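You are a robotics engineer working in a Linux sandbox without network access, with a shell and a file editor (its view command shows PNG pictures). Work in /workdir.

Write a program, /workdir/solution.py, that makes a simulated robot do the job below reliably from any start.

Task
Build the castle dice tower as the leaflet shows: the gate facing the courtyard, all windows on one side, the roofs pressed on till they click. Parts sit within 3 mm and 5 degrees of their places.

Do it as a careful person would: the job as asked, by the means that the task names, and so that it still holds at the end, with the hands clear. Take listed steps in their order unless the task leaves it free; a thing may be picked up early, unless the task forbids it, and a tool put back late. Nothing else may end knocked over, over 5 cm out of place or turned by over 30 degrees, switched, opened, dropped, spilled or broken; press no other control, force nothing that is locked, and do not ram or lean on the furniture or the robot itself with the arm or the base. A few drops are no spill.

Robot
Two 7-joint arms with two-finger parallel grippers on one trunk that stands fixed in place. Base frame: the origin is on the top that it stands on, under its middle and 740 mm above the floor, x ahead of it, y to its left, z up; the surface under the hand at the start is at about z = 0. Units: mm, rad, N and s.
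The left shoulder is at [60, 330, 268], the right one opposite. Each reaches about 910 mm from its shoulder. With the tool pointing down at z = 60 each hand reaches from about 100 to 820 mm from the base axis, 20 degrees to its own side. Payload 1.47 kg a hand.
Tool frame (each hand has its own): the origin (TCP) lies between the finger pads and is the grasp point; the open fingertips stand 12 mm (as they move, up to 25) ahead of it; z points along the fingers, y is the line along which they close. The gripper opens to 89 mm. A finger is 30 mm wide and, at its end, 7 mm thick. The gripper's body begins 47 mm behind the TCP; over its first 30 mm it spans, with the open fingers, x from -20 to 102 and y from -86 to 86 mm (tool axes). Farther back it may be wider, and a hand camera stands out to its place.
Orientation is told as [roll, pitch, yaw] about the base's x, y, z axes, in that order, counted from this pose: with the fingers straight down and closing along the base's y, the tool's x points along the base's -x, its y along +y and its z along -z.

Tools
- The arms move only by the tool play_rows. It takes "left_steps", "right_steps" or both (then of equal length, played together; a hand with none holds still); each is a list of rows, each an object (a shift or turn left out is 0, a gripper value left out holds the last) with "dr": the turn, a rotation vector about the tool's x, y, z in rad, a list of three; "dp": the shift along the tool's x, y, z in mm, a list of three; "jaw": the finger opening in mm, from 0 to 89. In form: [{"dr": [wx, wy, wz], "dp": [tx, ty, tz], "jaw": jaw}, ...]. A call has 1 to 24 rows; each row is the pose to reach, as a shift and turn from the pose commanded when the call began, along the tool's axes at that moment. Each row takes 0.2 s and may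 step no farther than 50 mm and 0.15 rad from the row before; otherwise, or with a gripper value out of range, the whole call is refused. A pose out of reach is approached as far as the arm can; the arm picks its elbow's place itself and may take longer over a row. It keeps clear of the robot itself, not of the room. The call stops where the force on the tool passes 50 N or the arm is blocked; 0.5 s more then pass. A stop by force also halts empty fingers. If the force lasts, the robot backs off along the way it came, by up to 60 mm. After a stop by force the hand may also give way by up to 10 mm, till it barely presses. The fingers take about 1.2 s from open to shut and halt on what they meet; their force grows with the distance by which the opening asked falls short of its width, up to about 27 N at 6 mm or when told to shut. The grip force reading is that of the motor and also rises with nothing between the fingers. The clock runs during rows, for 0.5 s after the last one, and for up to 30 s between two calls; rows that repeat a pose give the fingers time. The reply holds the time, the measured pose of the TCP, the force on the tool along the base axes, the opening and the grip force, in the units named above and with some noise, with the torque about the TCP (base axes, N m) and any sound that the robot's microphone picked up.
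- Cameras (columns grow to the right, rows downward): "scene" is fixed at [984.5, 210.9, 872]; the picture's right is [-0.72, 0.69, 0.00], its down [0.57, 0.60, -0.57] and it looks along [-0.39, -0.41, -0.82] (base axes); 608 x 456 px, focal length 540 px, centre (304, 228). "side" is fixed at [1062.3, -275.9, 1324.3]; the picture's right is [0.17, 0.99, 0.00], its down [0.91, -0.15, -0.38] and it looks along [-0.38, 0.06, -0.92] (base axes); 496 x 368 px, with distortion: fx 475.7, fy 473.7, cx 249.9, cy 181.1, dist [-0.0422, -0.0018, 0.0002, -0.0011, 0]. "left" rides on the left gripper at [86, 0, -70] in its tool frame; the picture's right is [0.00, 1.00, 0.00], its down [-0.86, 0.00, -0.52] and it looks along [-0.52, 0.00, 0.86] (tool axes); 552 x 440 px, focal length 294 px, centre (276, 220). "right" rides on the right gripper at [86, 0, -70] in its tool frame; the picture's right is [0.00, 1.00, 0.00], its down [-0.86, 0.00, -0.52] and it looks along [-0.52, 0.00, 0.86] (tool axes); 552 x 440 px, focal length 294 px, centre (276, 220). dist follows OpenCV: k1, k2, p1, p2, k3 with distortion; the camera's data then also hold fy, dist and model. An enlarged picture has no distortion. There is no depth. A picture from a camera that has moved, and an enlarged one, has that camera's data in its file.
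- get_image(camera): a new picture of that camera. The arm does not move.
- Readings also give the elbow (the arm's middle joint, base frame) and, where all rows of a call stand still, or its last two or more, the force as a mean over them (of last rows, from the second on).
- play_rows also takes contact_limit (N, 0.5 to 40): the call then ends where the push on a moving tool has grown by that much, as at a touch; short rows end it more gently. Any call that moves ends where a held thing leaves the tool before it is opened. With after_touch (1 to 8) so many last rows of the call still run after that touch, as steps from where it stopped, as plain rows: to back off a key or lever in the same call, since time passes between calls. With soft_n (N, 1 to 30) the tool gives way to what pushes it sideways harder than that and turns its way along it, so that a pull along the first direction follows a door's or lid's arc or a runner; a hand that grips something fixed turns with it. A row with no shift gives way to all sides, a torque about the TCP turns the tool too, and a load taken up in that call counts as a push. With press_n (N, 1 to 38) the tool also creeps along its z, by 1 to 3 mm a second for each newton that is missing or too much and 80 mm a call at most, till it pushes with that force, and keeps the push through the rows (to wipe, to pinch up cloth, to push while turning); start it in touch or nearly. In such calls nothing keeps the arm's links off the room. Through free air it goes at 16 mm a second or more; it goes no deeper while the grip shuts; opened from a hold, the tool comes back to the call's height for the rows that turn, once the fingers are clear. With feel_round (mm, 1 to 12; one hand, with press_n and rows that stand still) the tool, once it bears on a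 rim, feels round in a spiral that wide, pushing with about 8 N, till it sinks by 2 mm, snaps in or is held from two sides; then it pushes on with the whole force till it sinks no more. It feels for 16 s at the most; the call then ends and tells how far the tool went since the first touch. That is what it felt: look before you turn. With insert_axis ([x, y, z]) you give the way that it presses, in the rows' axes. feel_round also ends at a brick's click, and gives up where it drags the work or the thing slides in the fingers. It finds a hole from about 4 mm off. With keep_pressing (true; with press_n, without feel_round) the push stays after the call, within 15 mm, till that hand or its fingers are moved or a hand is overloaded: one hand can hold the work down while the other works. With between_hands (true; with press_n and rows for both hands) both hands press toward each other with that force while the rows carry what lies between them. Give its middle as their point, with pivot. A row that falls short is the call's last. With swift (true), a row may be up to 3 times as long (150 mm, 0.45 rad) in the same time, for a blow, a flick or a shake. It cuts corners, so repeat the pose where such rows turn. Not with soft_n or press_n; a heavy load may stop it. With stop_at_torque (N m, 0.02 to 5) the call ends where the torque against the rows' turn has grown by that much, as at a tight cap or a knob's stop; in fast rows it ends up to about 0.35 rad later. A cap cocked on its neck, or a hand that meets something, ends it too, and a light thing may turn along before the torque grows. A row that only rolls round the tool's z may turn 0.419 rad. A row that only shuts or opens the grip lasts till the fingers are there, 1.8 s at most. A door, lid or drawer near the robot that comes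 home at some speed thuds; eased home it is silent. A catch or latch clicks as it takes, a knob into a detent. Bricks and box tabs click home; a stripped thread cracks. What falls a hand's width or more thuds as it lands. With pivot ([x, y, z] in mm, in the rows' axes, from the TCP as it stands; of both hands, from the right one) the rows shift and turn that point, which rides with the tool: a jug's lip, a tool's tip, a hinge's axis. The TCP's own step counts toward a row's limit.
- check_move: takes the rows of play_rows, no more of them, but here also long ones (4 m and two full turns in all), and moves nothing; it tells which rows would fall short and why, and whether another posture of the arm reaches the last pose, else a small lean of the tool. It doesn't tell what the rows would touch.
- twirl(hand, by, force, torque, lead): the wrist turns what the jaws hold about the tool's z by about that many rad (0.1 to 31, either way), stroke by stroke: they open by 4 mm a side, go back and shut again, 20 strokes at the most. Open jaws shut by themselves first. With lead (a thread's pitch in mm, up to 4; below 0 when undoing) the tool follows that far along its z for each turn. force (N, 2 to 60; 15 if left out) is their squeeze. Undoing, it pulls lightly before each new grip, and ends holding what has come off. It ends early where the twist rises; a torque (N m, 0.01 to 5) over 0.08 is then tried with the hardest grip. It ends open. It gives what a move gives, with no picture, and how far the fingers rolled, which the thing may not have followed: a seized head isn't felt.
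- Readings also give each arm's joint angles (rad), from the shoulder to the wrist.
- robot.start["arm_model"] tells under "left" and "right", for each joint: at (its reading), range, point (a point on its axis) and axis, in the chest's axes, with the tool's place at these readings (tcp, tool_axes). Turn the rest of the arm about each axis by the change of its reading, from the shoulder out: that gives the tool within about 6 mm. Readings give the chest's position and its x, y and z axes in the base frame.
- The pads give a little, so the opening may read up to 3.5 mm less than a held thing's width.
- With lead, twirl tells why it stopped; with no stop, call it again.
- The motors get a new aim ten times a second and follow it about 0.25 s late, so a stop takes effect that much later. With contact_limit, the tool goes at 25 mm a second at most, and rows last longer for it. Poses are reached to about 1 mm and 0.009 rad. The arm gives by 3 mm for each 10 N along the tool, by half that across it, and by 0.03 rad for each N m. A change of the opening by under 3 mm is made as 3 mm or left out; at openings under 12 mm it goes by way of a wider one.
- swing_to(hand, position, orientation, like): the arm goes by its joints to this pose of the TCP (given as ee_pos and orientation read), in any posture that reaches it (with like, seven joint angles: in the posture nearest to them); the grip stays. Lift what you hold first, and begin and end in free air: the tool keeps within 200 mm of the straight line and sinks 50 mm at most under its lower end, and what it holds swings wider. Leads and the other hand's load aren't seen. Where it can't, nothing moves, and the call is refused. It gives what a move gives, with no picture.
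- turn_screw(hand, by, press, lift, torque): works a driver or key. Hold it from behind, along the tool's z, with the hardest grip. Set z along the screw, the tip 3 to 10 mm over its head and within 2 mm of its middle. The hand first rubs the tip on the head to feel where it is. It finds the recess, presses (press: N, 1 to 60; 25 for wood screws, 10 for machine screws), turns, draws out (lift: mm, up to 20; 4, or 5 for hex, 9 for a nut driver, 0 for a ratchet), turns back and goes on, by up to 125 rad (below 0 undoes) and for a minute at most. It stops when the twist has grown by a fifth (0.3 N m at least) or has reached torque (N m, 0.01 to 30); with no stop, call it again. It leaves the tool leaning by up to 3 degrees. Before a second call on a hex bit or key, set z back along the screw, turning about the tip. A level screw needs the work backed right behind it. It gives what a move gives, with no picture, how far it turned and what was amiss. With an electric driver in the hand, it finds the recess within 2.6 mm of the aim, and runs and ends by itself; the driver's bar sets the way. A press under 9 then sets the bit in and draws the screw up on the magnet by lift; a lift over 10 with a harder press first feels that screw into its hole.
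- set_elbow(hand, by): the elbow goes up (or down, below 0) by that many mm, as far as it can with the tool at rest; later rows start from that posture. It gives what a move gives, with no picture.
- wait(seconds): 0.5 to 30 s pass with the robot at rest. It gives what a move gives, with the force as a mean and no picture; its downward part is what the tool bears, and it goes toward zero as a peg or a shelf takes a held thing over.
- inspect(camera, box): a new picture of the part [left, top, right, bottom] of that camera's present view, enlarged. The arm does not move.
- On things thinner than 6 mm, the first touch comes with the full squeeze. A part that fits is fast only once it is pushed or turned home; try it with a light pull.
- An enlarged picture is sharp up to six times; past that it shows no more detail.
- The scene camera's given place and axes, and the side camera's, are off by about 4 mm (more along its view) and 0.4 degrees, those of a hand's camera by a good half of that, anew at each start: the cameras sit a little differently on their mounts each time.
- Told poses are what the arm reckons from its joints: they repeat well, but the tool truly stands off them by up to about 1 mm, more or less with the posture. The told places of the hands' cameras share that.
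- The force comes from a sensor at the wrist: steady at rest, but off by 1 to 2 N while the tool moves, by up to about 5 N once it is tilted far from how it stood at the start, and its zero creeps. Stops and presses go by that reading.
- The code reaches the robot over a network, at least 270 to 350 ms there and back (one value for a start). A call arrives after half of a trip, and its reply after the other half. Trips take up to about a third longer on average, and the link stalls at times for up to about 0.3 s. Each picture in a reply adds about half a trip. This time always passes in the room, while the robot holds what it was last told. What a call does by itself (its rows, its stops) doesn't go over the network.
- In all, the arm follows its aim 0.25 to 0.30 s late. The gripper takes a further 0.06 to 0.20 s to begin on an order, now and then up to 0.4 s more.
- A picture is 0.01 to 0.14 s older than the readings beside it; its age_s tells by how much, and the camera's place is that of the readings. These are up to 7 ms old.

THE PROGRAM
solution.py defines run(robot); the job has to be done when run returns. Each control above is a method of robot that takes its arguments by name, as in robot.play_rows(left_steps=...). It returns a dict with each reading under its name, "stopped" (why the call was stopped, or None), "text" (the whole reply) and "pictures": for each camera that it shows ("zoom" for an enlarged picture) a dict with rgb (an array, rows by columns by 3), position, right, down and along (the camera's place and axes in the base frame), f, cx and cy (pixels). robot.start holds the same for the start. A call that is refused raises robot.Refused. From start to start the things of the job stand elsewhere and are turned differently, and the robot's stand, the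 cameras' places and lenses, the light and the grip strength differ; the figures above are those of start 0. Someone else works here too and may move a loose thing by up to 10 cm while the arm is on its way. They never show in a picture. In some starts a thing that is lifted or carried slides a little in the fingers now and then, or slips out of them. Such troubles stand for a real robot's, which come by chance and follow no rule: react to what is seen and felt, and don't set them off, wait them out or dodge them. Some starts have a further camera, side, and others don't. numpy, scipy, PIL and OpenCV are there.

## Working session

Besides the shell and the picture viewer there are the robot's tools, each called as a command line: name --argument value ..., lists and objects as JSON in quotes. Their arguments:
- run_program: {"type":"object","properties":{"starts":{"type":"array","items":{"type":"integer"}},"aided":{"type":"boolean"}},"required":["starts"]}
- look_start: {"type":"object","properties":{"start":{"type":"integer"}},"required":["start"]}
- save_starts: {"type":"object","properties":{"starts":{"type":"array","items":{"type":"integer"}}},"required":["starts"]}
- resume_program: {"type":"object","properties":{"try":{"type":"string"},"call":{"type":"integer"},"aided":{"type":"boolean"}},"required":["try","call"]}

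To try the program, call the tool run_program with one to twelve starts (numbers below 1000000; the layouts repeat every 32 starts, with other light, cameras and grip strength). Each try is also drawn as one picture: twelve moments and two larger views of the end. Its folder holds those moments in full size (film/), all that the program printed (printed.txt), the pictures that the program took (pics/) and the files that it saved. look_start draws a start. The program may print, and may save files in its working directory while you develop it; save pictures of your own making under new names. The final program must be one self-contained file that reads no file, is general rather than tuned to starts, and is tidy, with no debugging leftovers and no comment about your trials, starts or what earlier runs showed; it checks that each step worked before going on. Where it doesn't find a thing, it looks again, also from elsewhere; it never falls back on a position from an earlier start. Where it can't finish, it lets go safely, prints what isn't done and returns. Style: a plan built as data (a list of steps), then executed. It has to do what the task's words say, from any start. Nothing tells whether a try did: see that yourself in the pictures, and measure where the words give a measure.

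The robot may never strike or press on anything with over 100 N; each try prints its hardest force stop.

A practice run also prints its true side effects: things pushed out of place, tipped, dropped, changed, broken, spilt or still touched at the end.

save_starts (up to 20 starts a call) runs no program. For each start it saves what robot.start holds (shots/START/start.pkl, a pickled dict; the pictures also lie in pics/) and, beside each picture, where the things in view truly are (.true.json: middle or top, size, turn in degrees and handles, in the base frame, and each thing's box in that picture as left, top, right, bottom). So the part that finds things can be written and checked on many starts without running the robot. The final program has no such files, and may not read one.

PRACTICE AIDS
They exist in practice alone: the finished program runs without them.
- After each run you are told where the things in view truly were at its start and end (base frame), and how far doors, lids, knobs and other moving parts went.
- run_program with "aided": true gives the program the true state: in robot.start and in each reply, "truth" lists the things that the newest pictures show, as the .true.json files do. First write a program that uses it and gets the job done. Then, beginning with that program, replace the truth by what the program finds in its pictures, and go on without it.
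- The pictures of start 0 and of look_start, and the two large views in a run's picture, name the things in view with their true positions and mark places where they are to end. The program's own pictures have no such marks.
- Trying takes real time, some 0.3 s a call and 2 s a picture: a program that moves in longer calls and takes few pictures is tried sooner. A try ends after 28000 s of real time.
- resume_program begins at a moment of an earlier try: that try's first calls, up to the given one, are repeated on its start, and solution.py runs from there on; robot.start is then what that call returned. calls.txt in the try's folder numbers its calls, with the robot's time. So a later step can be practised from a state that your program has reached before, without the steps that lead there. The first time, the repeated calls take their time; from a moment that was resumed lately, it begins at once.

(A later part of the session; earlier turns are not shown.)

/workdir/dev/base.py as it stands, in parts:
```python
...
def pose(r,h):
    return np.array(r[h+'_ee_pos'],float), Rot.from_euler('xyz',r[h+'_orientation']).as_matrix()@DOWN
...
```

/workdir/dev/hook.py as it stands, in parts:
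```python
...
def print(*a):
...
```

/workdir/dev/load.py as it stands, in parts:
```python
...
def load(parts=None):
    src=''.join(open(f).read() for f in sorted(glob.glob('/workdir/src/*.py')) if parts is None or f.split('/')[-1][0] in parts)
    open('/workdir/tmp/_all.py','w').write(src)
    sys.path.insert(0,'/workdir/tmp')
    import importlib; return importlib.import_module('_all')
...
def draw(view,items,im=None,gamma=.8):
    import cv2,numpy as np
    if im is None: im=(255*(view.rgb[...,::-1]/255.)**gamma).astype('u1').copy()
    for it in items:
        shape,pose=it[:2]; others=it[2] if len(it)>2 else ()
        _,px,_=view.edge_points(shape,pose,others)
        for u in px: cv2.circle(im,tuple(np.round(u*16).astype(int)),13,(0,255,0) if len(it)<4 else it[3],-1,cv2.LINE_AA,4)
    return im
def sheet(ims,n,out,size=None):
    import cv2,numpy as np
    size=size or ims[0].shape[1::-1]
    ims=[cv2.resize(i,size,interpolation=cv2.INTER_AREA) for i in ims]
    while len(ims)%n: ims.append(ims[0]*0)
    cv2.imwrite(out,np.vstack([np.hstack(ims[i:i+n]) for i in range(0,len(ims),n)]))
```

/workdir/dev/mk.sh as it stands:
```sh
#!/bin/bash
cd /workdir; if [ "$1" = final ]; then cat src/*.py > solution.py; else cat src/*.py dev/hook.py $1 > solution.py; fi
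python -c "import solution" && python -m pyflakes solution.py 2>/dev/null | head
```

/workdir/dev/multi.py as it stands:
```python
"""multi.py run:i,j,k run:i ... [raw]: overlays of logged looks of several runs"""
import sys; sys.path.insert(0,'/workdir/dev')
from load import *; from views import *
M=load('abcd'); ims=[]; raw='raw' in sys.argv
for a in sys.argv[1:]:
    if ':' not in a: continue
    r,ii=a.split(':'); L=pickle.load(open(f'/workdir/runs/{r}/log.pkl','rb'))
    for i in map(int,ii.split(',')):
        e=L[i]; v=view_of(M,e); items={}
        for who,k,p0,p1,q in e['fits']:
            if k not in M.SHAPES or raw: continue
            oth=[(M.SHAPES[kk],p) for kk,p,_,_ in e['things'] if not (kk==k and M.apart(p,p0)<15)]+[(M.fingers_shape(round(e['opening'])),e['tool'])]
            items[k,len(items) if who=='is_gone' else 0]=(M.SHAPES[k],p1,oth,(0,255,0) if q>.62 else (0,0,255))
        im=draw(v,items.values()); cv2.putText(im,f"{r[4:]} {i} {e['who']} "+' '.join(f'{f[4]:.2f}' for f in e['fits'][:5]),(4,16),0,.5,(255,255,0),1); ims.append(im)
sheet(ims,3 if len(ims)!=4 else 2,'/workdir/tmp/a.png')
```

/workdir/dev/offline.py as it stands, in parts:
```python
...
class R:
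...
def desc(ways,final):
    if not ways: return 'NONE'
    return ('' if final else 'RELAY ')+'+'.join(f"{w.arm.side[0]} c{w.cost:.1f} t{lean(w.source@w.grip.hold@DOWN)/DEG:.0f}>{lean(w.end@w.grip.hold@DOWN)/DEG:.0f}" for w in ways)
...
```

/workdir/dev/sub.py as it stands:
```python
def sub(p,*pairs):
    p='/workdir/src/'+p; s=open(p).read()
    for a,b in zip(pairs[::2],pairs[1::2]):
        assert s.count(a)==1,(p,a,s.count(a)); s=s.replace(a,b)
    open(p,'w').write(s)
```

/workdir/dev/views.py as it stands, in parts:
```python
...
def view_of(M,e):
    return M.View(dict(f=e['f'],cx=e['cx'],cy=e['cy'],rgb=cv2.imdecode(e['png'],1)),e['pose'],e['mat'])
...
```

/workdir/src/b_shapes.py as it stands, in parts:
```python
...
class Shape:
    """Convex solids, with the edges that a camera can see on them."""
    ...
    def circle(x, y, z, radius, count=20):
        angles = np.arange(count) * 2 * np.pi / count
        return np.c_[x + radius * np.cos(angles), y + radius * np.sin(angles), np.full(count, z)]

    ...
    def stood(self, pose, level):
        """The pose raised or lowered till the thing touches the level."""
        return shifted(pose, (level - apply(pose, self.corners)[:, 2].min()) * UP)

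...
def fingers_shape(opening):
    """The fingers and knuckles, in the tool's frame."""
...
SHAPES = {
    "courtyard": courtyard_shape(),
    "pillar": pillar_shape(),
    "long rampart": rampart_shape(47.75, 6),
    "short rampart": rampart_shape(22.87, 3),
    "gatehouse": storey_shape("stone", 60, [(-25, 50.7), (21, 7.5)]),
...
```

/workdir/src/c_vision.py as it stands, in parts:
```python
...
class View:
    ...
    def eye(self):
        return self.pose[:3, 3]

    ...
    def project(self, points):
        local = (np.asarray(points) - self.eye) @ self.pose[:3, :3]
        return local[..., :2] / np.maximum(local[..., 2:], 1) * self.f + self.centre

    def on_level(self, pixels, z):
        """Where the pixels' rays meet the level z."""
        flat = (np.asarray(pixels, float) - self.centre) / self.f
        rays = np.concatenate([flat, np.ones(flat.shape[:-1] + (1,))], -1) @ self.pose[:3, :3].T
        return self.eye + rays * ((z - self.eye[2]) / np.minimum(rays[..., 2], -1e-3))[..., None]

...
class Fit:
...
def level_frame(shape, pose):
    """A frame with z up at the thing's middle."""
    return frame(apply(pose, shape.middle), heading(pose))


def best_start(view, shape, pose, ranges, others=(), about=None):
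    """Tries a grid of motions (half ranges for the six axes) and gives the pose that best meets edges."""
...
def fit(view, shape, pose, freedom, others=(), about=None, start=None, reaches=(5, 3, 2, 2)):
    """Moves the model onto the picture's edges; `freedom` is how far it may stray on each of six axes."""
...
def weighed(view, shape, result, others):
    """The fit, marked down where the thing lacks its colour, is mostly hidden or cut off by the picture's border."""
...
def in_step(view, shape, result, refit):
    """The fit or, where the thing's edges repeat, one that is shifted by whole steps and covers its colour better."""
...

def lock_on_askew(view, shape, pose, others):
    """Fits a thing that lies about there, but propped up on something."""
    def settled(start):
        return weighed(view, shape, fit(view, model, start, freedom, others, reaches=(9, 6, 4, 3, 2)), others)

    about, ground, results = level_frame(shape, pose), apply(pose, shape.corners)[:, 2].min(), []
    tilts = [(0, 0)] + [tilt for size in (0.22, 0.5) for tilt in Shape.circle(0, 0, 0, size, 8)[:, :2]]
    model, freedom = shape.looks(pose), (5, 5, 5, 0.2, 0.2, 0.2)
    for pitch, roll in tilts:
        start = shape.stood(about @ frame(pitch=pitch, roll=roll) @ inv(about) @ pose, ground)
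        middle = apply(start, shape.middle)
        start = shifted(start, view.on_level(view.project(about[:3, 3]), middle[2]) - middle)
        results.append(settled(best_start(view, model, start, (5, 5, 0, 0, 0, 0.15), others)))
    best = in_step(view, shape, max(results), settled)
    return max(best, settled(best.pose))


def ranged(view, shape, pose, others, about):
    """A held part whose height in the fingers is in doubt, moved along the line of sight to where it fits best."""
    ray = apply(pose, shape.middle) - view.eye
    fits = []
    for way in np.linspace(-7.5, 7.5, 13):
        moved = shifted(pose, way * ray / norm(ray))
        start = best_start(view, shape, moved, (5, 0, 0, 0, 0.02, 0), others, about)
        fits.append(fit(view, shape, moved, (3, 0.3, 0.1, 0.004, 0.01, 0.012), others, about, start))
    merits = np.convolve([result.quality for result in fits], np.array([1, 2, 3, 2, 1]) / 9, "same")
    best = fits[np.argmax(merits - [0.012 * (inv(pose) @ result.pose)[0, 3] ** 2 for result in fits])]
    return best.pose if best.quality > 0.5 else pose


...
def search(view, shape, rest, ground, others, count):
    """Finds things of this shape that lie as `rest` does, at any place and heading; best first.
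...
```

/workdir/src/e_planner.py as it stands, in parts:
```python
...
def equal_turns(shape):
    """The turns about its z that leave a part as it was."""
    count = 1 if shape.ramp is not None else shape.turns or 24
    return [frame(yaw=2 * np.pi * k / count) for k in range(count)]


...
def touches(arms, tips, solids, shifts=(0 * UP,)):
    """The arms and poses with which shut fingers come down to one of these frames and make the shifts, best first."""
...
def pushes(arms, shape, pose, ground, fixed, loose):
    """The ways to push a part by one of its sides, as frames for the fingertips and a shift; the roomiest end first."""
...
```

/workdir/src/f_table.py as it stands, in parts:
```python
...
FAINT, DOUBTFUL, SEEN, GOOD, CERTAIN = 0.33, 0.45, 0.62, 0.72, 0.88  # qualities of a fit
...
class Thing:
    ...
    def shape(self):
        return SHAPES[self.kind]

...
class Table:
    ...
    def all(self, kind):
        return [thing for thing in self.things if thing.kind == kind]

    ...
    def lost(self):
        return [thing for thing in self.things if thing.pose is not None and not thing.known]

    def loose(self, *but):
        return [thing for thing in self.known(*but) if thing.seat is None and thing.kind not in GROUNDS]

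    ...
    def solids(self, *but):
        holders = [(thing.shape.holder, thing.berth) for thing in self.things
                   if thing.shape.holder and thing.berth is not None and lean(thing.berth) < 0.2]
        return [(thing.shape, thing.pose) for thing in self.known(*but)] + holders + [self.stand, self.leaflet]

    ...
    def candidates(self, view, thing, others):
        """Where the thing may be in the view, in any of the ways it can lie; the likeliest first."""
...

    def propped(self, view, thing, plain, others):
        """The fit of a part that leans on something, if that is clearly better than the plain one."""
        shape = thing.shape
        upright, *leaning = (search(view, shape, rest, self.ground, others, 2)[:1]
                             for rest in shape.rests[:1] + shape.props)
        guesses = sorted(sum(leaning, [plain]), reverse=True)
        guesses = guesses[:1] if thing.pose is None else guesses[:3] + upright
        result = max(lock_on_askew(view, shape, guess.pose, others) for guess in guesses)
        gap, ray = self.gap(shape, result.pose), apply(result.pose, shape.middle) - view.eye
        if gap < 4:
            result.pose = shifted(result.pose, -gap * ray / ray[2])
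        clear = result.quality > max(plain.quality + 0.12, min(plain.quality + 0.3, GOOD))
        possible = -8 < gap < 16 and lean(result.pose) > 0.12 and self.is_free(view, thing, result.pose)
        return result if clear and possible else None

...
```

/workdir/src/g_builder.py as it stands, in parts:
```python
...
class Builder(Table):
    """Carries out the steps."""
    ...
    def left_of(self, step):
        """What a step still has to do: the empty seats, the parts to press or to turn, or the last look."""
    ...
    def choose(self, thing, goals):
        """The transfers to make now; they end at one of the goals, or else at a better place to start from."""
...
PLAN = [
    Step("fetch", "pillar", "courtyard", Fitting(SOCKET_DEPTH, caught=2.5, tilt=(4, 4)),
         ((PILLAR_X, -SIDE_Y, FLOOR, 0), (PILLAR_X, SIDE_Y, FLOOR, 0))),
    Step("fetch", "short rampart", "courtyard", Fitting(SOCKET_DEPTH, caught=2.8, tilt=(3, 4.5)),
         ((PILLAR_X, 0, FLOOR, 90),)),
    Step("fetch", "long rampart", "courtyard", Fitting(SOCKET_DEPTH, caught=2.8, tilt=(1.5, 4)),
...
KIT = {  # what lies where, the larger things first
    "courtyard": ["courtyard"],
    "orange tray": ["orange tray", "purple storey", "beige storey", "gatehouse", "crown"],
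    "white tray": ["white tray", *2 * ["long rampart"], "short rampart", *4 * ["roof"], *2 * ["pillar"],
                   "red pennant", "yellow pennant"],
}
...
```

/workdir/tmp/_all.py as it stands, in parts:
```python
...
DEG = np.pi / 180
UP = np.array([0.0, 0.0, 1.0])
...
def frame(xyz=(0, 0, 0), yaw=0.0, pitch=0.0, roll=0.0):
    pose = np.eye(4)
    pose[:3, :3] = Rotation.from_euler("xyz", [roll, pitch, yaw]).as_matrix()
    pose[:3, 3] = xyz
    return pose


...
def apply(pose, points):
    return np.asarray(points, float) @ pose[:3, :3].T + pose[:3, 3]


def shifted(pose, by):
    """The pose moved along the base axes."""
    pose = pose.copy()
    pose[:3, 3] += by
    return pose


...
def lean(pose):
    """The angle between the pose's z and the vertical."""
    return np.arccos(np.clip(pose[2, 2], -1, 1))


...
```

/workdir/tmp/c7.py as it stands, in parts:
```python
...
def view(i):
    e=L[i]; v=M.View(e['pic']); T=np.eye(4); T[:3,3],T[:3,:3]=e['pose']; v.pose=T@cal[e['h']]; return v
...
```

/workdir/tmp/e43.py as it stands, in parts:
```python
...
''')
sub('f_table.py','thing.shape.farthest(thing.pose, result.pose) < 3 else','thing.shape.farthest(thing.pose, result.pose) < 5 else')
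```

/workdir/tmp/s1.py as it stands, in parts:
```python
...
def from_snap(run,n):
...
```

resume_program --try "043_start21" --call 247

```text
start 21: the program ran to its end; ended at 1529 s after 98 calls; force stops 0; side effects: none; picture: runs/046_start21/film.png
truly, at the start (base frame, mm): castle courtyard middle [556.0, -209.0, 7.0], turned 34.0 degrees; grey gatehouse middle [484.0, -413.0, 34.0], turned 90.0 degrees; beige storey middle [604.0, -533.0, 28.0], turned 90.0 degrees; purple storey middle [604.0, -413.0, 28.0], turned 90.0 degrees; battlement crown middle [484.0, -533.0, 24.0], turned 90.0 degrees; long rampart middle [657.0, 49.0, 21.0], turned 87.0 degrees; long rampart middle [603.0, 52.0, 21.0], turned 87.0 degrees; short rampart middle [663.0, 169.0, 21.0], turned 177.0 degrees; corner pillar middle [470.0, 8.0, 26.0], turned 87.0 degrees; red pennant middle [476.0, 133.0, 30.0], turned 87.0 degrees; corner pillar middle [473.0, 63.0, 26.0], turned 87.0 degrees; yellow pennant middle [479.0, 198.0, 30.0], turned 87.0 degrees; blue turret roof middle [539.0, 10.0, 17.0], turned 87.0 degrees; blue turret roof middle [581.0, 56.0, 11.0], turned -10.0 degrees; blue turret roof middle [570.0, 125.0, 11.0], turned -149.0 degrees; blue turret roof middle [546.0, 175.0, 17.0], turned 87.0 degrees
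truly, at the end (base frame, mm): castle courtyard middle [556.0, -208.0, 7.0], turned 34.0 degrees; grey gatehouse middle [500.0, -325.0, 38.0], turned 75.0 degrees; beige storey middle [604.0, -533.0, 28.0], turned 90.0 degrees; purple storey middle [604.0, -413.0, 28.0], turned 90.0 degrees; battlement crown middle [484.0, -533.0, 24.0], turned 90.0 degrees; long rampart middle [592.0, -228.0, 25.0], turned -146.0 degrees; long rampart middle [552.0, -168.0, 25.0], turned 34.0 degrees; short rampart middle [623.0, -163.0, 25.0], turned -146.0 degrees; corner pillar middle [603.0, -133.0, 30.0], turned 124.0 degrees; red pennant middle [470.0, 134.0, 29.0], turned 87.0 degrees; corner pillar middle [643.0, -193.0, 30.0], turned 124.0 degrees; yellow pennant middle [474.0, 199.0, 29.0], turned 87.0 degrees; blue turret roof middle [532.0, 10.0, 17.0], turned 87.0 degrees; blue turret roof middle [574.0, 54.0, 11.0], turned -35.0 degrees; blue turret roof middle [563.0, 126.0, 11.0], turned -173.0 degrees; blue turret roof middle [541.0, 175.0, 17.0], turned 87.0 degrees
fetch: the gatehouse is not where it was
fetch: no grip suited the gatehouse where it lay
CPU CAP
CPU CAP
CPU CAP
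CPU CAP
CPU CAP
CPU CAP
CPU CAP
CPU CAP
CPU CAP
CPU CAP
CPU CAP
CPU CAP
CPU CAP
CPU CAP
CPU CAP
CPU CAP
CPU CAP
CPU CAP
CPU CAP
CPU CAP
CPU CAP
CPU CAP
CPU CAP
CPU CAP
CPU CAP
CPU CAP
CPU CAP
CPU CAP
CPU CAP
CPU CAP
CPU CAP
CPU CAP
CPU CAP
CPU CAP
CPU CAP
CPU CAP
CPU CAP
CPU CAP
CPU CAP
CPU CAP
CPU CAP
CPU CAP
CPU CAP
CPU CAP
CPU CAP
CPU CAP
CPU CAP
CPU CAP
CPU CAP
CPU CAP
CPU CAP
CPU CAP
CPU CAP
CPU CAP
CPU CAP
CPU CAP
CPU CAP
CPU CAP
CPU CAP
CPU CAP
CPU CAP
CPU CAP
CPU CAP
CPU CAP
CPU CAP
CPU CAP
CPU CAP
CPU CAP
CPU CAP
CPU CAP
CPU CAP
CPU CAP
CPU CAP
CPU CAP
CPU CAP
CPU CAP
CPU CAP
CPU CAP
CPU CAP
CPU CAP
CPU CAP
Not done: fetch gatehouse, check castle
peak MB 314 cpu 854
```

```bash
cd /workdir && grep -E "^[a-z=]|seen " runs/046_start21/dev.txt | grep -v look | cut -c1-150; python dev/redrop.py 043_start17
```

```text
      seen gatehouse [ 555.25 -269.64   38.36] h35.5 l90.0
== gatehouse RELAY right c2.6 tilt 52>38 w56 from [ 555.25 -269.64   42.1 ] h35.5 l90.0 to [ 660. -275.    0.] h60.0 l0.0 (28s)
fetch: the gatehouse is not where it was
      seen roof [572.88 132.55  15.88] h37.4 l116.8
      seen gatehouse [ 537.32 -230.84   38.6 ] h55.8 l89.8
== gatehouse RELAY right c2.5 tilt 60>30 w56 from [ 537.32 -230.84   42.06] h55.8 l89.8 to [ 465. -110.    0.] h-150.0 l0.0 (23s)
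      seen gatehouse [ 478.79 -262.37   53.54] h-59.2 l91.6
== gatehouse NO WAY w0 from [ 478.79 -262.37   53.54] h-59.2 l91.6 (33s)
== PUSH [-12.47  -8.34   0.  ] from [ 540.63 -227.01   54.22] tilt 0
fetch: no grip suited the gatehouse where it lay
      seen gatehouse [ 554.93 -269.68   38.17] h20.3 l90.1
peak MB 314 cpu 854
short rampart 101 call 112 [610.6, -139.5, 114.2]
```

```bash
cd /workdir; grep -v -E "is_gone|swing|play_" runs/046_start21/dev.txt | cut -c1-150 | head -48; python dev/multi.py 046_start21:1,2,3
```

```text
    #251 look 0 overview
      candidates gatehouse q0.00 d[ 1.67 -0.28 -0.04] r[ 0.01 -0.   -0.77]
      search gatehouse 3s 0.43@497,-316 0.52@500,-317L 0.51@499,-317L 0.40@514,-335 0.44@528,-324L 0.35@521,-262
    #252 look 1 take_stock
      take_stock gatehouse q0.34 d[-1.83  0.83 -0.16] r[-0.21 -0.02 -7.16]
      search gatehouse 4s 0.33@497,-322 0.42@529,-255L 0.34@510,-296L 0.37@499,-317L 0.37@499,-317L 0.32@483,-352L
      <genexpr> gatehouse q0.46 d[-7.84  0.69  1.04] r[0.1  4.32 8.44]
      <genexpr> gatehouse q0.45 d[-0.13 -2.5   1.24] r[ 0.01 -2.09 -5.17]
      <genexpr> gatehouse q0.44 d[-8.87  6.8   0.27] r[ 6.99 19.28 17.08]
      <genexpr> gatehouse q0.58 d[-7.15 -3.42  5.75] r[-0.32 13.69  8.04]
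    #253 look 2 take_stock
      take_stock gatehouse q0.38 d[0.86 0.15 0.62] r[ 0.35 -0.03 -0.16]
      search gatehouse 4s 0.35@496,-318 0.43@529,-255L 0.28@529,-257 0.33@483,-352L 0.28@497,-324 0.37@499,-317L
      <genexpr> gatehouse q0.46 d[ 0.29  0.65 -2.14] r[ -1.17 -14.36   1.92]
      <genexpr> gatehouse q0.51 d[-7.49  0.75  5.04] r[0.2  3.99 8.41]
      <genexpr> gatehouse q0.48 d[-8.2  -0.28 -1.02] r[-0.12  2.54 12.72]
      <genexpr> gatehouse q0.41 d[-6.08 16.11 11.79] r[30.01  9.36  5.32]
    #254 look 3 take_stock
      take_stock gatehouse q0.38 d[-0.14  0.33  0.92] r[ 0.12  0.5  -0.26]
      search gatehouse 4s 0.33@495,-322 0.42@529,-255L 0.29@529,-257 0.33@481,-351L 0.33@510,-295L 0.36@500,-317L
      <genexpr> gatehouse q0.48 d[-7.83  0.71  0.92] r[0.16 3.89 8.41]
      <genexpr> gatehouse q0.50 d[ 0.17 -6.12  1.18] r[ -0.91  -2.59 -13.34]
      <genexpr> gatehouse q0.47 d[-3.83 -0.73 -0.34] r[ 0.35 -3.51 -8.39]
      <genexpr> gatehouse q0.61 d[-6.69 -4.67  6.49] r[ 0.46 13.47  4.52]
    #257 look 4 overview
      candidates gatehouse q0.00 d[ 4.19  2.92 -0.15] r[-0.01  0.02  0.91]
      search gatehouse 3s 0.50@478,-503L 0.45@472,-530 0.44@472,-530 0.46@503,-533L 0.45@437,-531L 0.40@524,-285
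    #258 look 5 take_stock
      take_stock gatehouse q0.31 d[-0.39  2.76 -0.43] r[-0.14 -0.14 -1.77]
      search gatehouse 4s 0.32@523,-281 0.32@569,-251 0.36@540,-306L 0.34@519,-326L 0.33@492,-300L 0.28@497,-322
      <genexpr> gatehouse q0.50 d[1.02 1.74 0.9 ] r[ 1.6  -1.11  0.5 ]
      <genexpr> gatehouse q0.54 d[11.71  4.17  5.07] r[  5.19 -12.19   2.27]
      <genexpr> gatehouse q0.48 d[-4.57  2.57  1.01] r[4.19 5.13 5.66]
      <genexpr> gatehouse q0.34 d[-3.05  0.55  3.12] r[10.29  2.46  2.19]
    #259 look 6 take_stock
      take_stock gatehouse q0.32 d[-0.37 -0.33  0.67] r[-0.05 -0.16 -1.35]
      search gatehouse 5s 0.48@468,-505L 0.42@503,-533L 0.34@437,-534L 0.33@437,-533L 0.27@510,-533 0.27@503,-534
      <genexpr> gatehouse q0.42 d[10.78 -0.19  7.79] r[ 0.33 -2.69 -0.47]
      <genexpr> gatehouse q0.41 d[2.59 5.89 5.15] r[ -1.45 -12.    14.44]
      <genexpr> gatehouse q0.32 d[ 3.83 -0.36  1.63] r[ 0.09 -3.68 -0.79]
      <genexpr> gatehouse q0.31 d[-4.99  0.33 -5.16] r[0.37 1.87 0.08]
    #260 look 7 take_stock
      take_stock gatehouse q0.23 d[-0.9   1.19 -0.07] r[-0.02  0.1  -4.7 ]
      search gatehouse 7s 0.30@496,-322 0.34@526,-323L 0.34@467,-311L 0.32@482,-343L 0.32@468,-302L 0.29@522,-338L
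      <genexpr> gatehouse q0.45 d[-0.95  3.01 -1.01] r[11.18  8.93  4.77]
      <genexpr> gatehouse q0.54 d[ 7.86 10.42  6.45] r[11.12 -7.08 -2.34]
      <genexpr> gatehouse q0.50 d[-2.32  5.72 -1.49] r[ 9.77  4.69 -7.43]
      <genexpr> gatehouse q0.39 d[-2.92  7.73 14.28] r[28.14  0.86  6.13]
```

View /workdir/tmp/a.png

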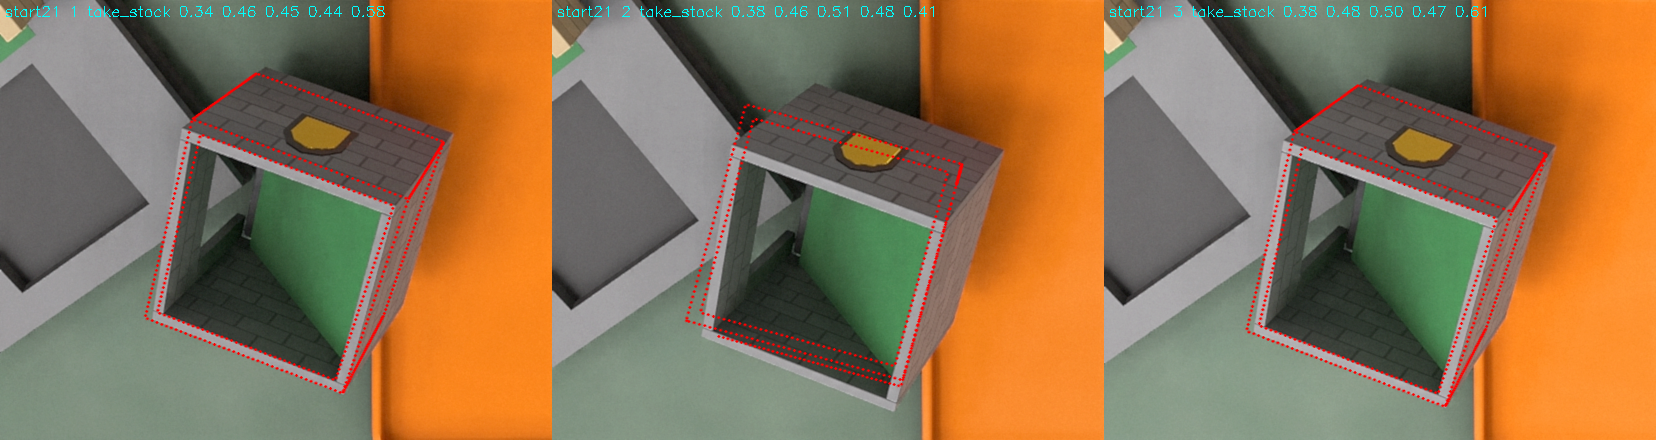

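```bash
cd /workdir && python - <<'E'
import re
p='/workdir/src/c_vision.py'; s=open(p).read()
a=s.index('def lock_on_askew'); b=s.index('def ranged')
s=s[:a]+'''def lock_on_askew(view, shape, pose, others, tilts=(0.22, 0.5), rise=0.0):
    """Fits a thing that lies about there, but propped up on something: tilted by about so much, to any side."""
    def settled(start):
        return weighed(view, shape, fit(view, model, start, freedom, others, reaches=(9, 6, 4, 3, 2)), others)

    about, ground, results = level_frame(shape, pose), apply(pose, shape.corners)[:, 2].min(), []
    model, freedom = shape.looks(pose), (5, 5, 5, 0.2, 0.2, 0.2)
    for pitch, roll, _ in np.concatenate([[0 * UP]] + [Shape.circle(0, 0, 0, tilt, 8) for tilt in tilts]):
        start = shape.stood(about @ frame(pitch=pitch, roll=roll) @ inv(about) @ pose, ground)
        middle = apply(start, shape.middle)
        start = shifted(start, view.on_level(view.project(about[:3, 3]), middle[2]) - middle)
        results.append(settled(best_start(view, model, start, (5, 5, rise, 0, 0, 0.15), others)))
    return in_step(view, shape, max(results), settled)


def climbed(view, shape, result, others):
    """A fit of a propped thing, tried anew from poses near by as long as that betters it."""
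    better = lock_on_askew(view, shape, result.pose, others, tilts=(0.11,), rise=5.0)
    return climbed(view, shape, better, others) if better.quality > result.quality + 0.03 else max(result, better)


'''+s[b:]
open(p,'w').write(s)
import sys; sys.path.insert(0,'dev')
from sub import sub
sub('f_table.py','''for guess in guesses)
        gap, ray''','''for guess in guesses)
        if result.quality > DOUBTFUL:
            result = climbed(view, shape, result, others)
        gap, ray''')
E
cat > tmp/q4.py <<'E'
import sys,glob,time; sys.path.insert(0,'/workdir/dev')
from offline import *
ims=[]
cases=(('046_start21','gatehouse',(1,2,3)),('043_start14','long rampart',(34,)),('043_start31','long rampart',(32,63,67)),('039_start8','pillar',(42,)),('039_start36','pillar',(26,)))
for run,kind,looks in cases:
    L=pickle.load(open(f'/workdir/runs/{run}/log.pkl','rb'))
    for i in looks:
        e=L[i]; v=view_of(M,e); sh=SHAPES[kind]
        r=R(); r.start=start(int(run.split('start')[1])%32)
        b=Builder(r,[Thing(k,home) for home,kinds in KIT.items() for k in kinds])
        things=[(kk,p) for kk,p,_,_ in e['things'] if not (kk==kind and lean(p)>.2)]
        if run=='043_start14': things+=[(kk,p) for kk,p,_,_ in L[31]['things'] if kk=='short rampart']
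        for kk,p in things:
            t=[t for t in b.all(kk) if not t.known][0]; t.pose,t.known=p,True
        t=[t for t in b.all(kind) if not t.known][0]; t.pose=np.eye(4)
        oth=b.solids()+[(fingers_shape(round(e['opening'])),e['tool'])]
        f=e['fits'][0]; t0=time.time()
        res=b.propped(v,t,Fit(f[3],f[4]),oth)
        print(run,i,f'{f[4]:.2f} {time.time()-t0:.0f}s',res and (round(res.quality,2),apply(res.pose,sh.middle),round(lean(res.pose)/DEG)),flush=True)
        ims.append(draw(v,[(sh,res.pose,oth,(0,255,0))] if res else []))
sheet(ims,3,'/workdir/tmp/a.png')
E
OMP_NUM_THREADS=1 python tmp/q4.py
```

```text
046_start21 1 0.34 0s None
046_start21 2 0.38 0s None
046_start21 3 0.38 0s None
043_start14 34 0.28 0s None
043_start31 32 0.36 0s None
043_start31 63 0.40 0s None
043_start31 67 0.49 0s None
039_start8 42 0.24 0s None
039_start36 26 0.23 0s None
```

View /workdir/tmp/a.png

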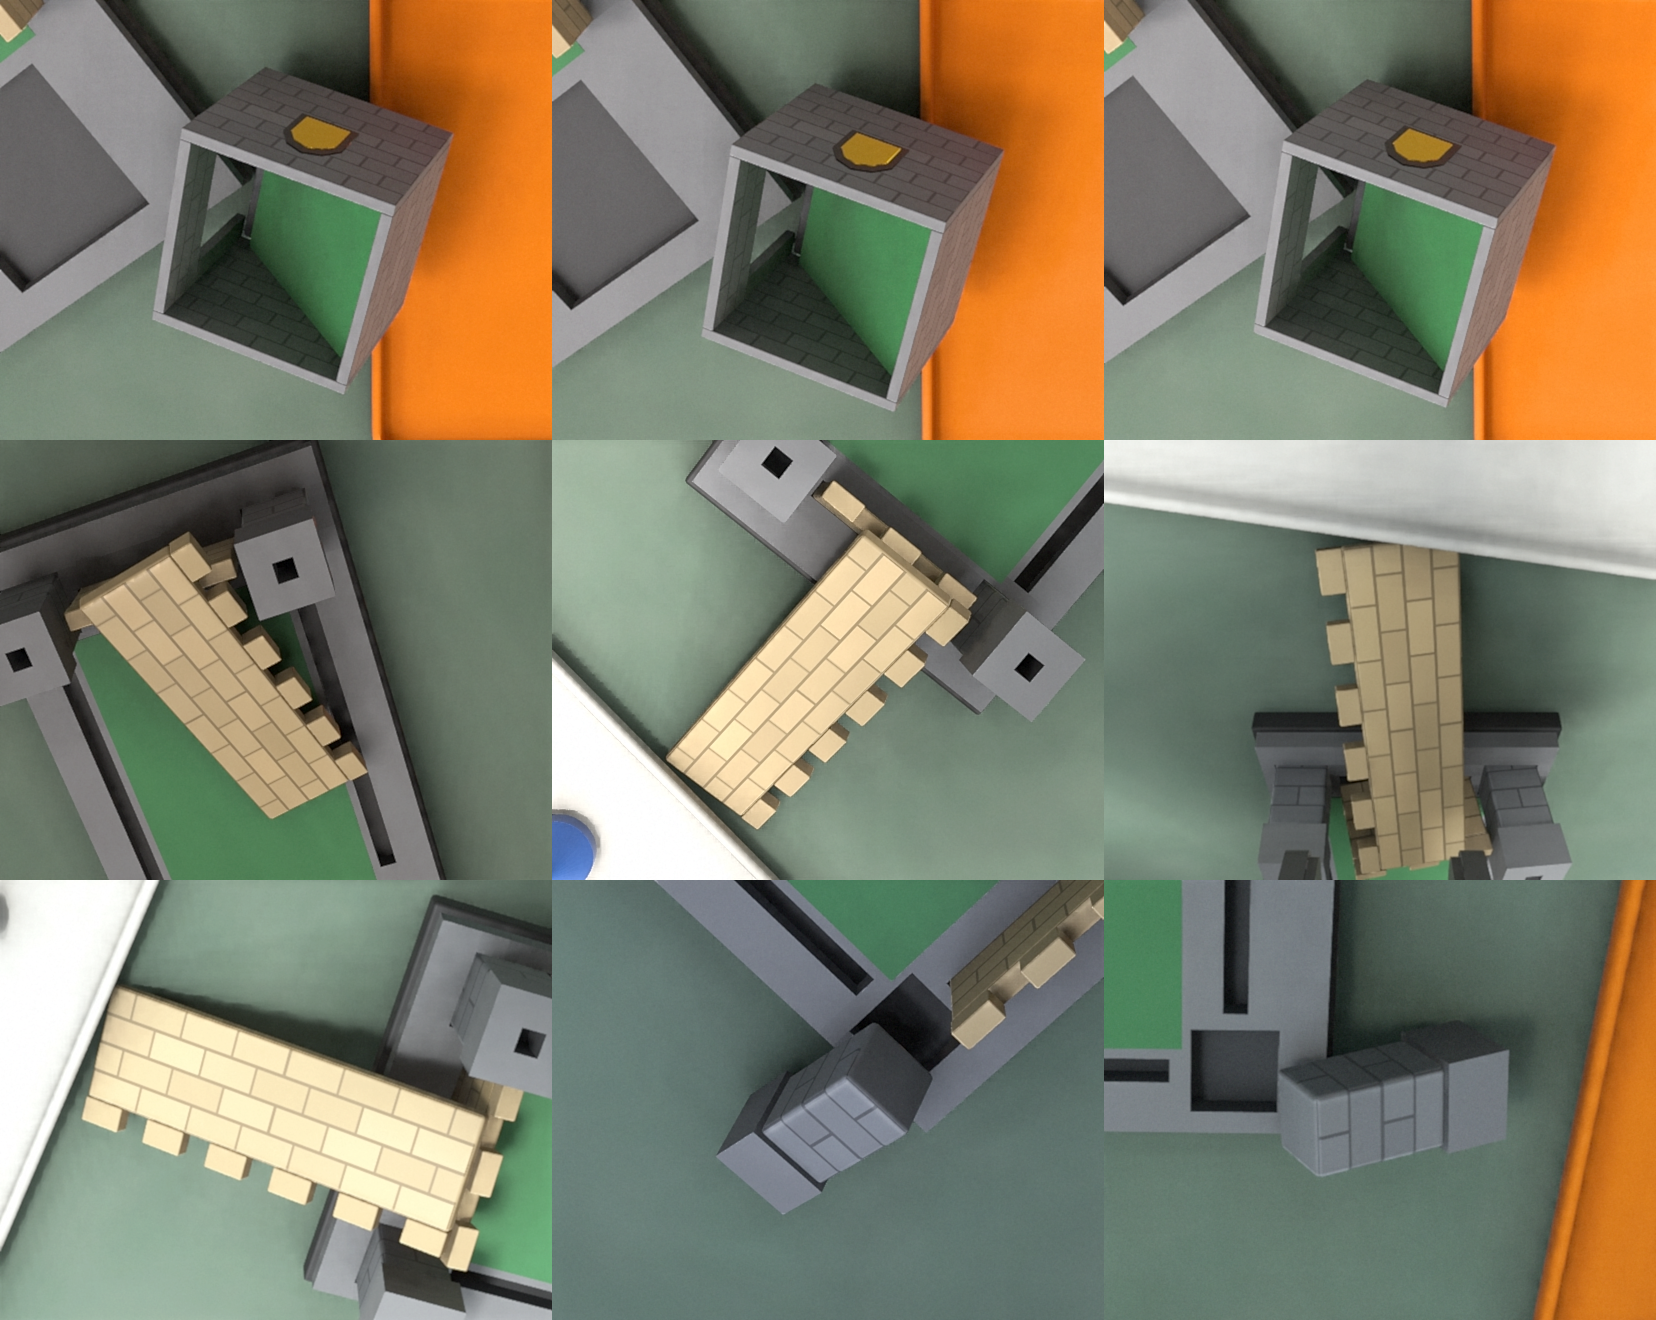

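```bash
cd /workdir && sed -i "s/        oth=b.solids()+/        b.leaflet=LEAFLETS[0],e['leaflet']\n        oth=b.solids()+/" tmp/q4.py && OMP_NUM_THREADS=1 python tmp/q4.py
```

```text
046_start21 1 0.34 19s (np.float64(0.98), array([ 500.88, -325.5 ,   38.01]), 19)
046_start21 2 0.38 14s None
046_start21 3 0.38 23s (np.float64(0.98), array([ 500.88, -325.5 ,   38.01]), 19)
043_start14 34 0.28 15s (np.float64(0.82), array([484.45, -59.92,  32.71]), 84)
043_start31 32 0.36 15s (np.float64(0.83), array([535.3 , -73.66,  22.38]), 90)
043_start31 63 0.40 10s (np.float64(0.79), array([ 552.24, -117.6 ,   40.31]), 82)
043_start31 67 0.49 19s (np.float64(0.77), array([540.13, -73.48,  25.  ]), 80)
039_start8 42 0.24 10s (np.float64(0.84), array([ 474.97, -222.51,   18.85]), 117)
039_start36 26 0.23 12s (np.float64(0.7), array([ 555.93, -320.07,   18.19]), 114)
```

View /workdir/tmp/a.png

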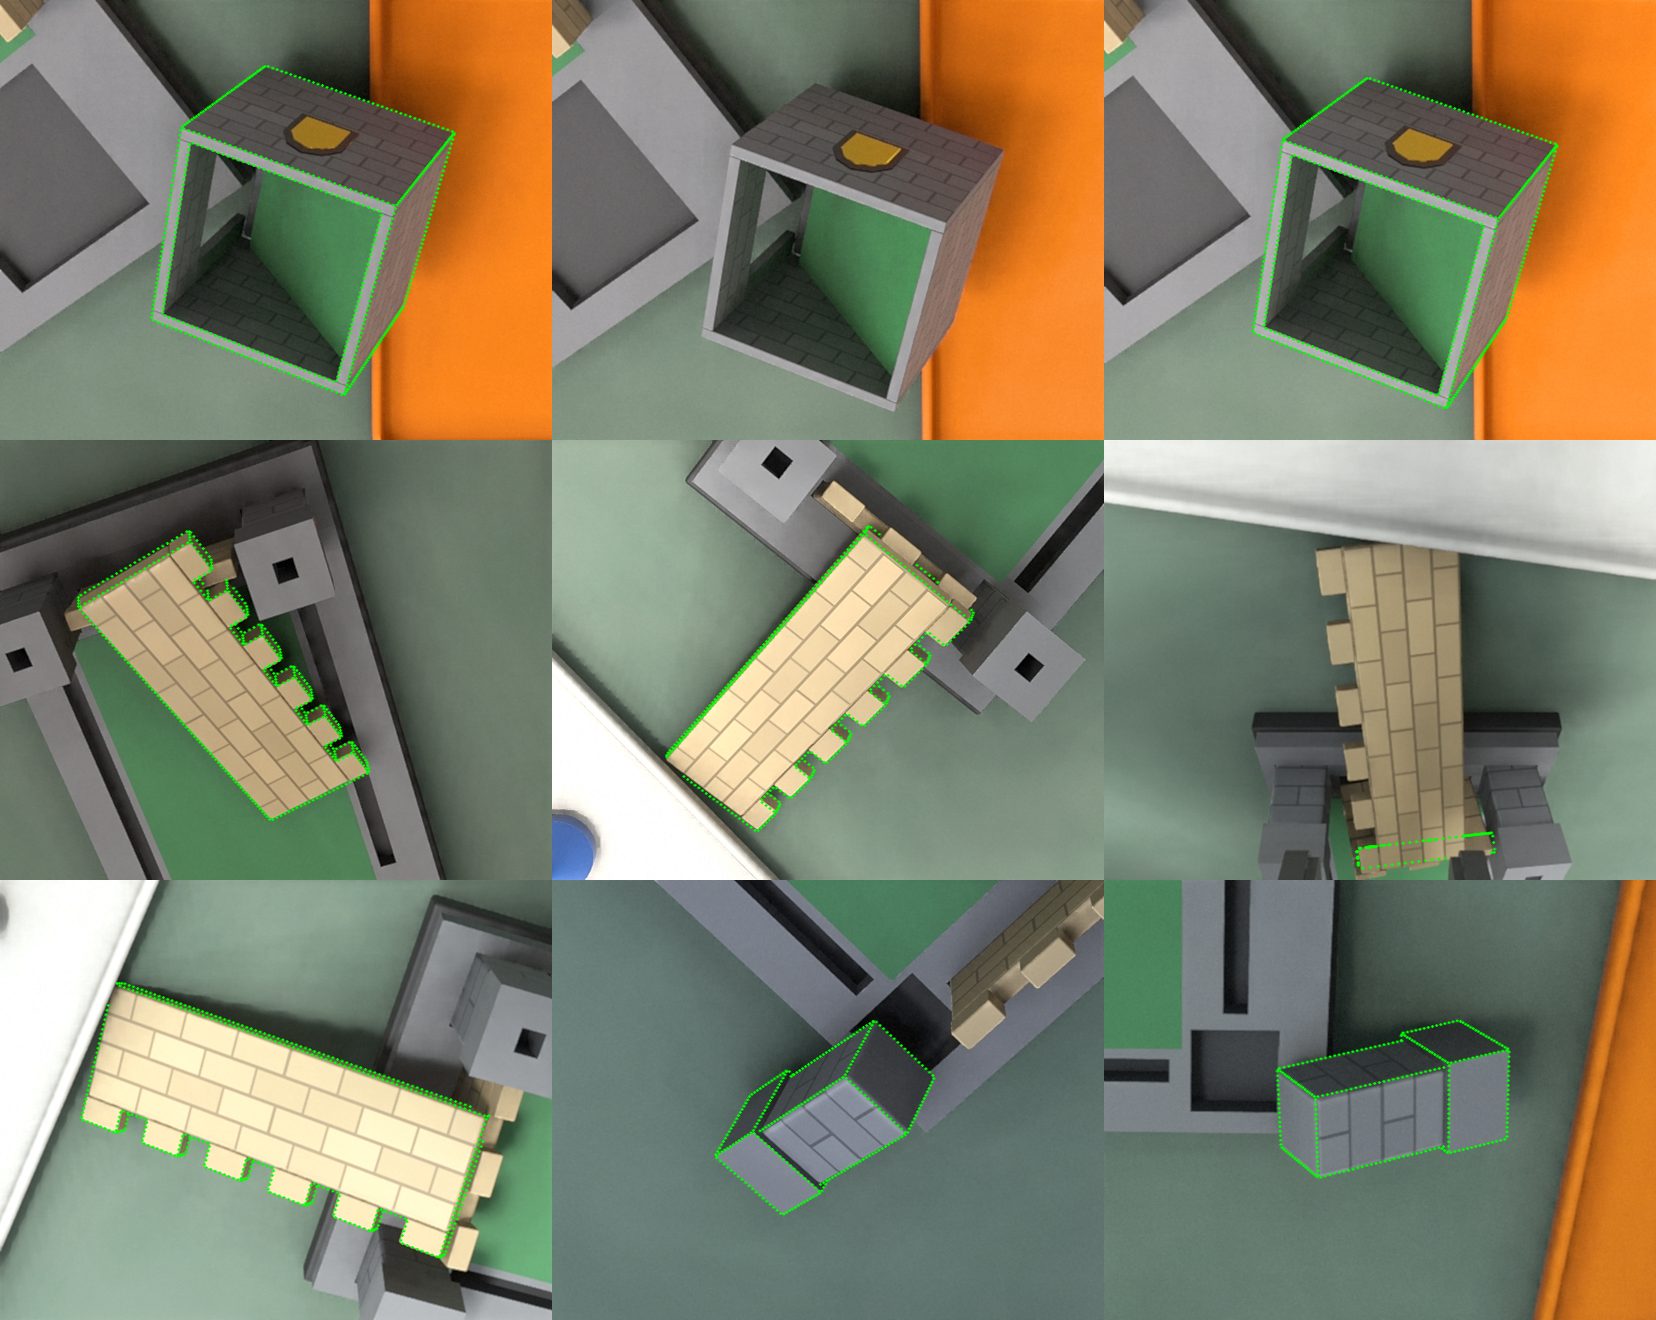

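```bash
cd /workdir && python - <<'E'
import sys; sys.path.insert(0,'dev')
from sub import sub
sub('f_table.py','''        upright, *leaning = (search(view, shape, rest, self.ground, others, 2)[:1]
                             for rest in shape.rests[:1] + shape.props)
        guesses = sorted(sum(leaning, [plain]), reverse=True)
        guesses = guesses[:1] if thing.pose is None else guesses[:3] + upright
        result = max(lock_on_askew(view, shape, guess.pose, others) for guess in guesses)
''','''        result = max(lock_on_askew(view, shape, guess, others) for guess in self.guesses(view, thing, plain, others))
''','''    def propped(self, view, thing, plain, others):
''','''    def guesses(self, view, thing, plain, others):
        """Poses from which to fit a part that may lean on something; several, if it got lost."""
        if thing.known:
            return [thing.pose]
        upright, *leaning = (search(view, thing.shape, rest, self.ground, others, 2)[:1]
                             for rest in thing.shape.rests[:1] + thing.shape.props)
        found = sorted(sum(leaning, [plain]), reverse=True)
        return [result.pose for result in (found[:1] if thing.pose is None else found[:3] + upright)]

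    def propped(self, view, thing, plain, others):
''')
E
cat > tmp/q5.py <<'E'
import sys; sys.path.insert(0,'/workdir/tmp')
from s1 import *
import time
b,log=from_snap('043_start0',58)
t=[x for x in b.loose() if x.kind=='pillar' and lean(x.pose)>1][0]; t.pushed=()
t0=time.time()
seats=[s@u for s in b.left_of(PLAN[0]) for u in equal_turns(t.shape)]
w=b.choose(t,[b.courtyard.pose@s for s in seats]); print(desc(w,False),w and w[0].end[:3,3],w and lean(w[0].end),time.time()-t0)
t.known=False; loose=b.loose(t)
P=pushes(b.arms,t.shape,t.pose,0,b.solids(*loose),[(p.shape,p.pose) for p in loose])
for tips,shift in P[:3]:
    W=touches(b.arms, tips, b.solids(), np.linspace(0, shift, 5)); print(shift,len(W),W and W[0][1][:3,3])
b,log=from_snap('043_start17',169)
t=b.all('short rampart')[0]; t.known=False; t.searches=1
for i in (27,28,32,36):
    e=log[i]; v=view_of(M,e); oth=b.solids()+[(fingers_shape(round(e['opening'])),e['tool'])]
    c=b.candidates(v,t,oth); print(i,[(round(x.quality,2),apply(x.pose,t.shape.middle).round(),round(lean(x.pose)/DEG)) for x in c[:3]])
t.pose=c[0].pose; t.known=True; t0=time.time()
seats=[s@u for s in b.left_of(PLAN[1]) for u in equal_turns(t.shape)]
w=b.choose(t,[b.courtyard.pose@s for s in seats]); print(desc(w,False),w and w[0].end[:3,3],w and lean(w[0].end),time.time()-t0)
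t.known=False; loose=b.loose(t)
P=pushes(b.arms,t.shape,t.pose,0,b.solids(*loose),[(p.shape,p.pose) for p in loose])
for tips,shift in [p for p in P if abs(p[1]@t.pose[:3,1])>.7*norm(p[1])][:3]:
    W=touches(b.arms, tips, b.solids(), np.linspace(0, shift, 5)); print(shift,len(W),W and W[0][1][:3,3])
E
OMP_NUM_THREADS=1 python tmp/q5.py
```

```text
RELAY r c6.4 t5>5 [ 697.06 -245.      8.83] 1.5323990832510213 89.87395429611206
[  0.85 -14.98   0.  ] 24 [531.97 -34.74  40.22]
[ -0.19 -15.     0.  ] 24 [532.67 -34.7   40.22]
[  1.89 -14.88   0.  ] 24 [531.27 -34.78  40.22]
27 [(np.float64(0.96), array([650.,  47.,  45.]), 90), (np.float64(0.98), array([650.,  58.,  21.]), 180), (np.float64(0.87), array([653.,  33.,  21.]), 180)]
28 [(np.float64(0.82), array([635., -73.,  15.]), 180), (np.float64(0.48), array([635., -73.,  16.]), 0), (np.float64(0.36), array([637., -81.,  23.]), 90)]
32 [(np.float64(0.89), array([635., -73.,  15.]), 180), (np.float64(0.56), array([635., -73.,  23.]), 90), (np.float64(0.47), array([634., -72.,  15.]), 0)]
36 [(np.float64(0.68), array([634., -72.,  14.]), 180), (np.float64(0.46), array([634., -72.,  14.]), 0), (np.float64(0.37), array([635., -80.,  22.]), 90)]
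NONE [] [] 6.233638048171997
[13.97 -5.47  0.  ] 48 [620.72 -72.45  40.22]
[ 27.93 -10.95   0.  ] 24 [620.72 -72.45  40.22]
[ 41.9  -16.42   0.  ] 24 [620.72 -72.45  40.22]
```

```bash
cd /workdir && dev/mk.sh final && awk 'length>120' solution.py; python -m pyflakes solution.py; grep -n -i -E "open\(|pickle|truth|start [0-9]|trial|debug|print\(" solution.py; wc -l solution.py; cp -r src tmp/src_047; cp solution.py tmp/final_047.py
```

```text
1958:            print(f"{action.__name__}: {trouble}")
2392:                print(f"check: a {part.kind} has left its seat")
2438:    print("Not done: " + ", ".join(undone) if undone else "The castle is built.")
2438 solution.py
python3.13: No module named pyflakes
```

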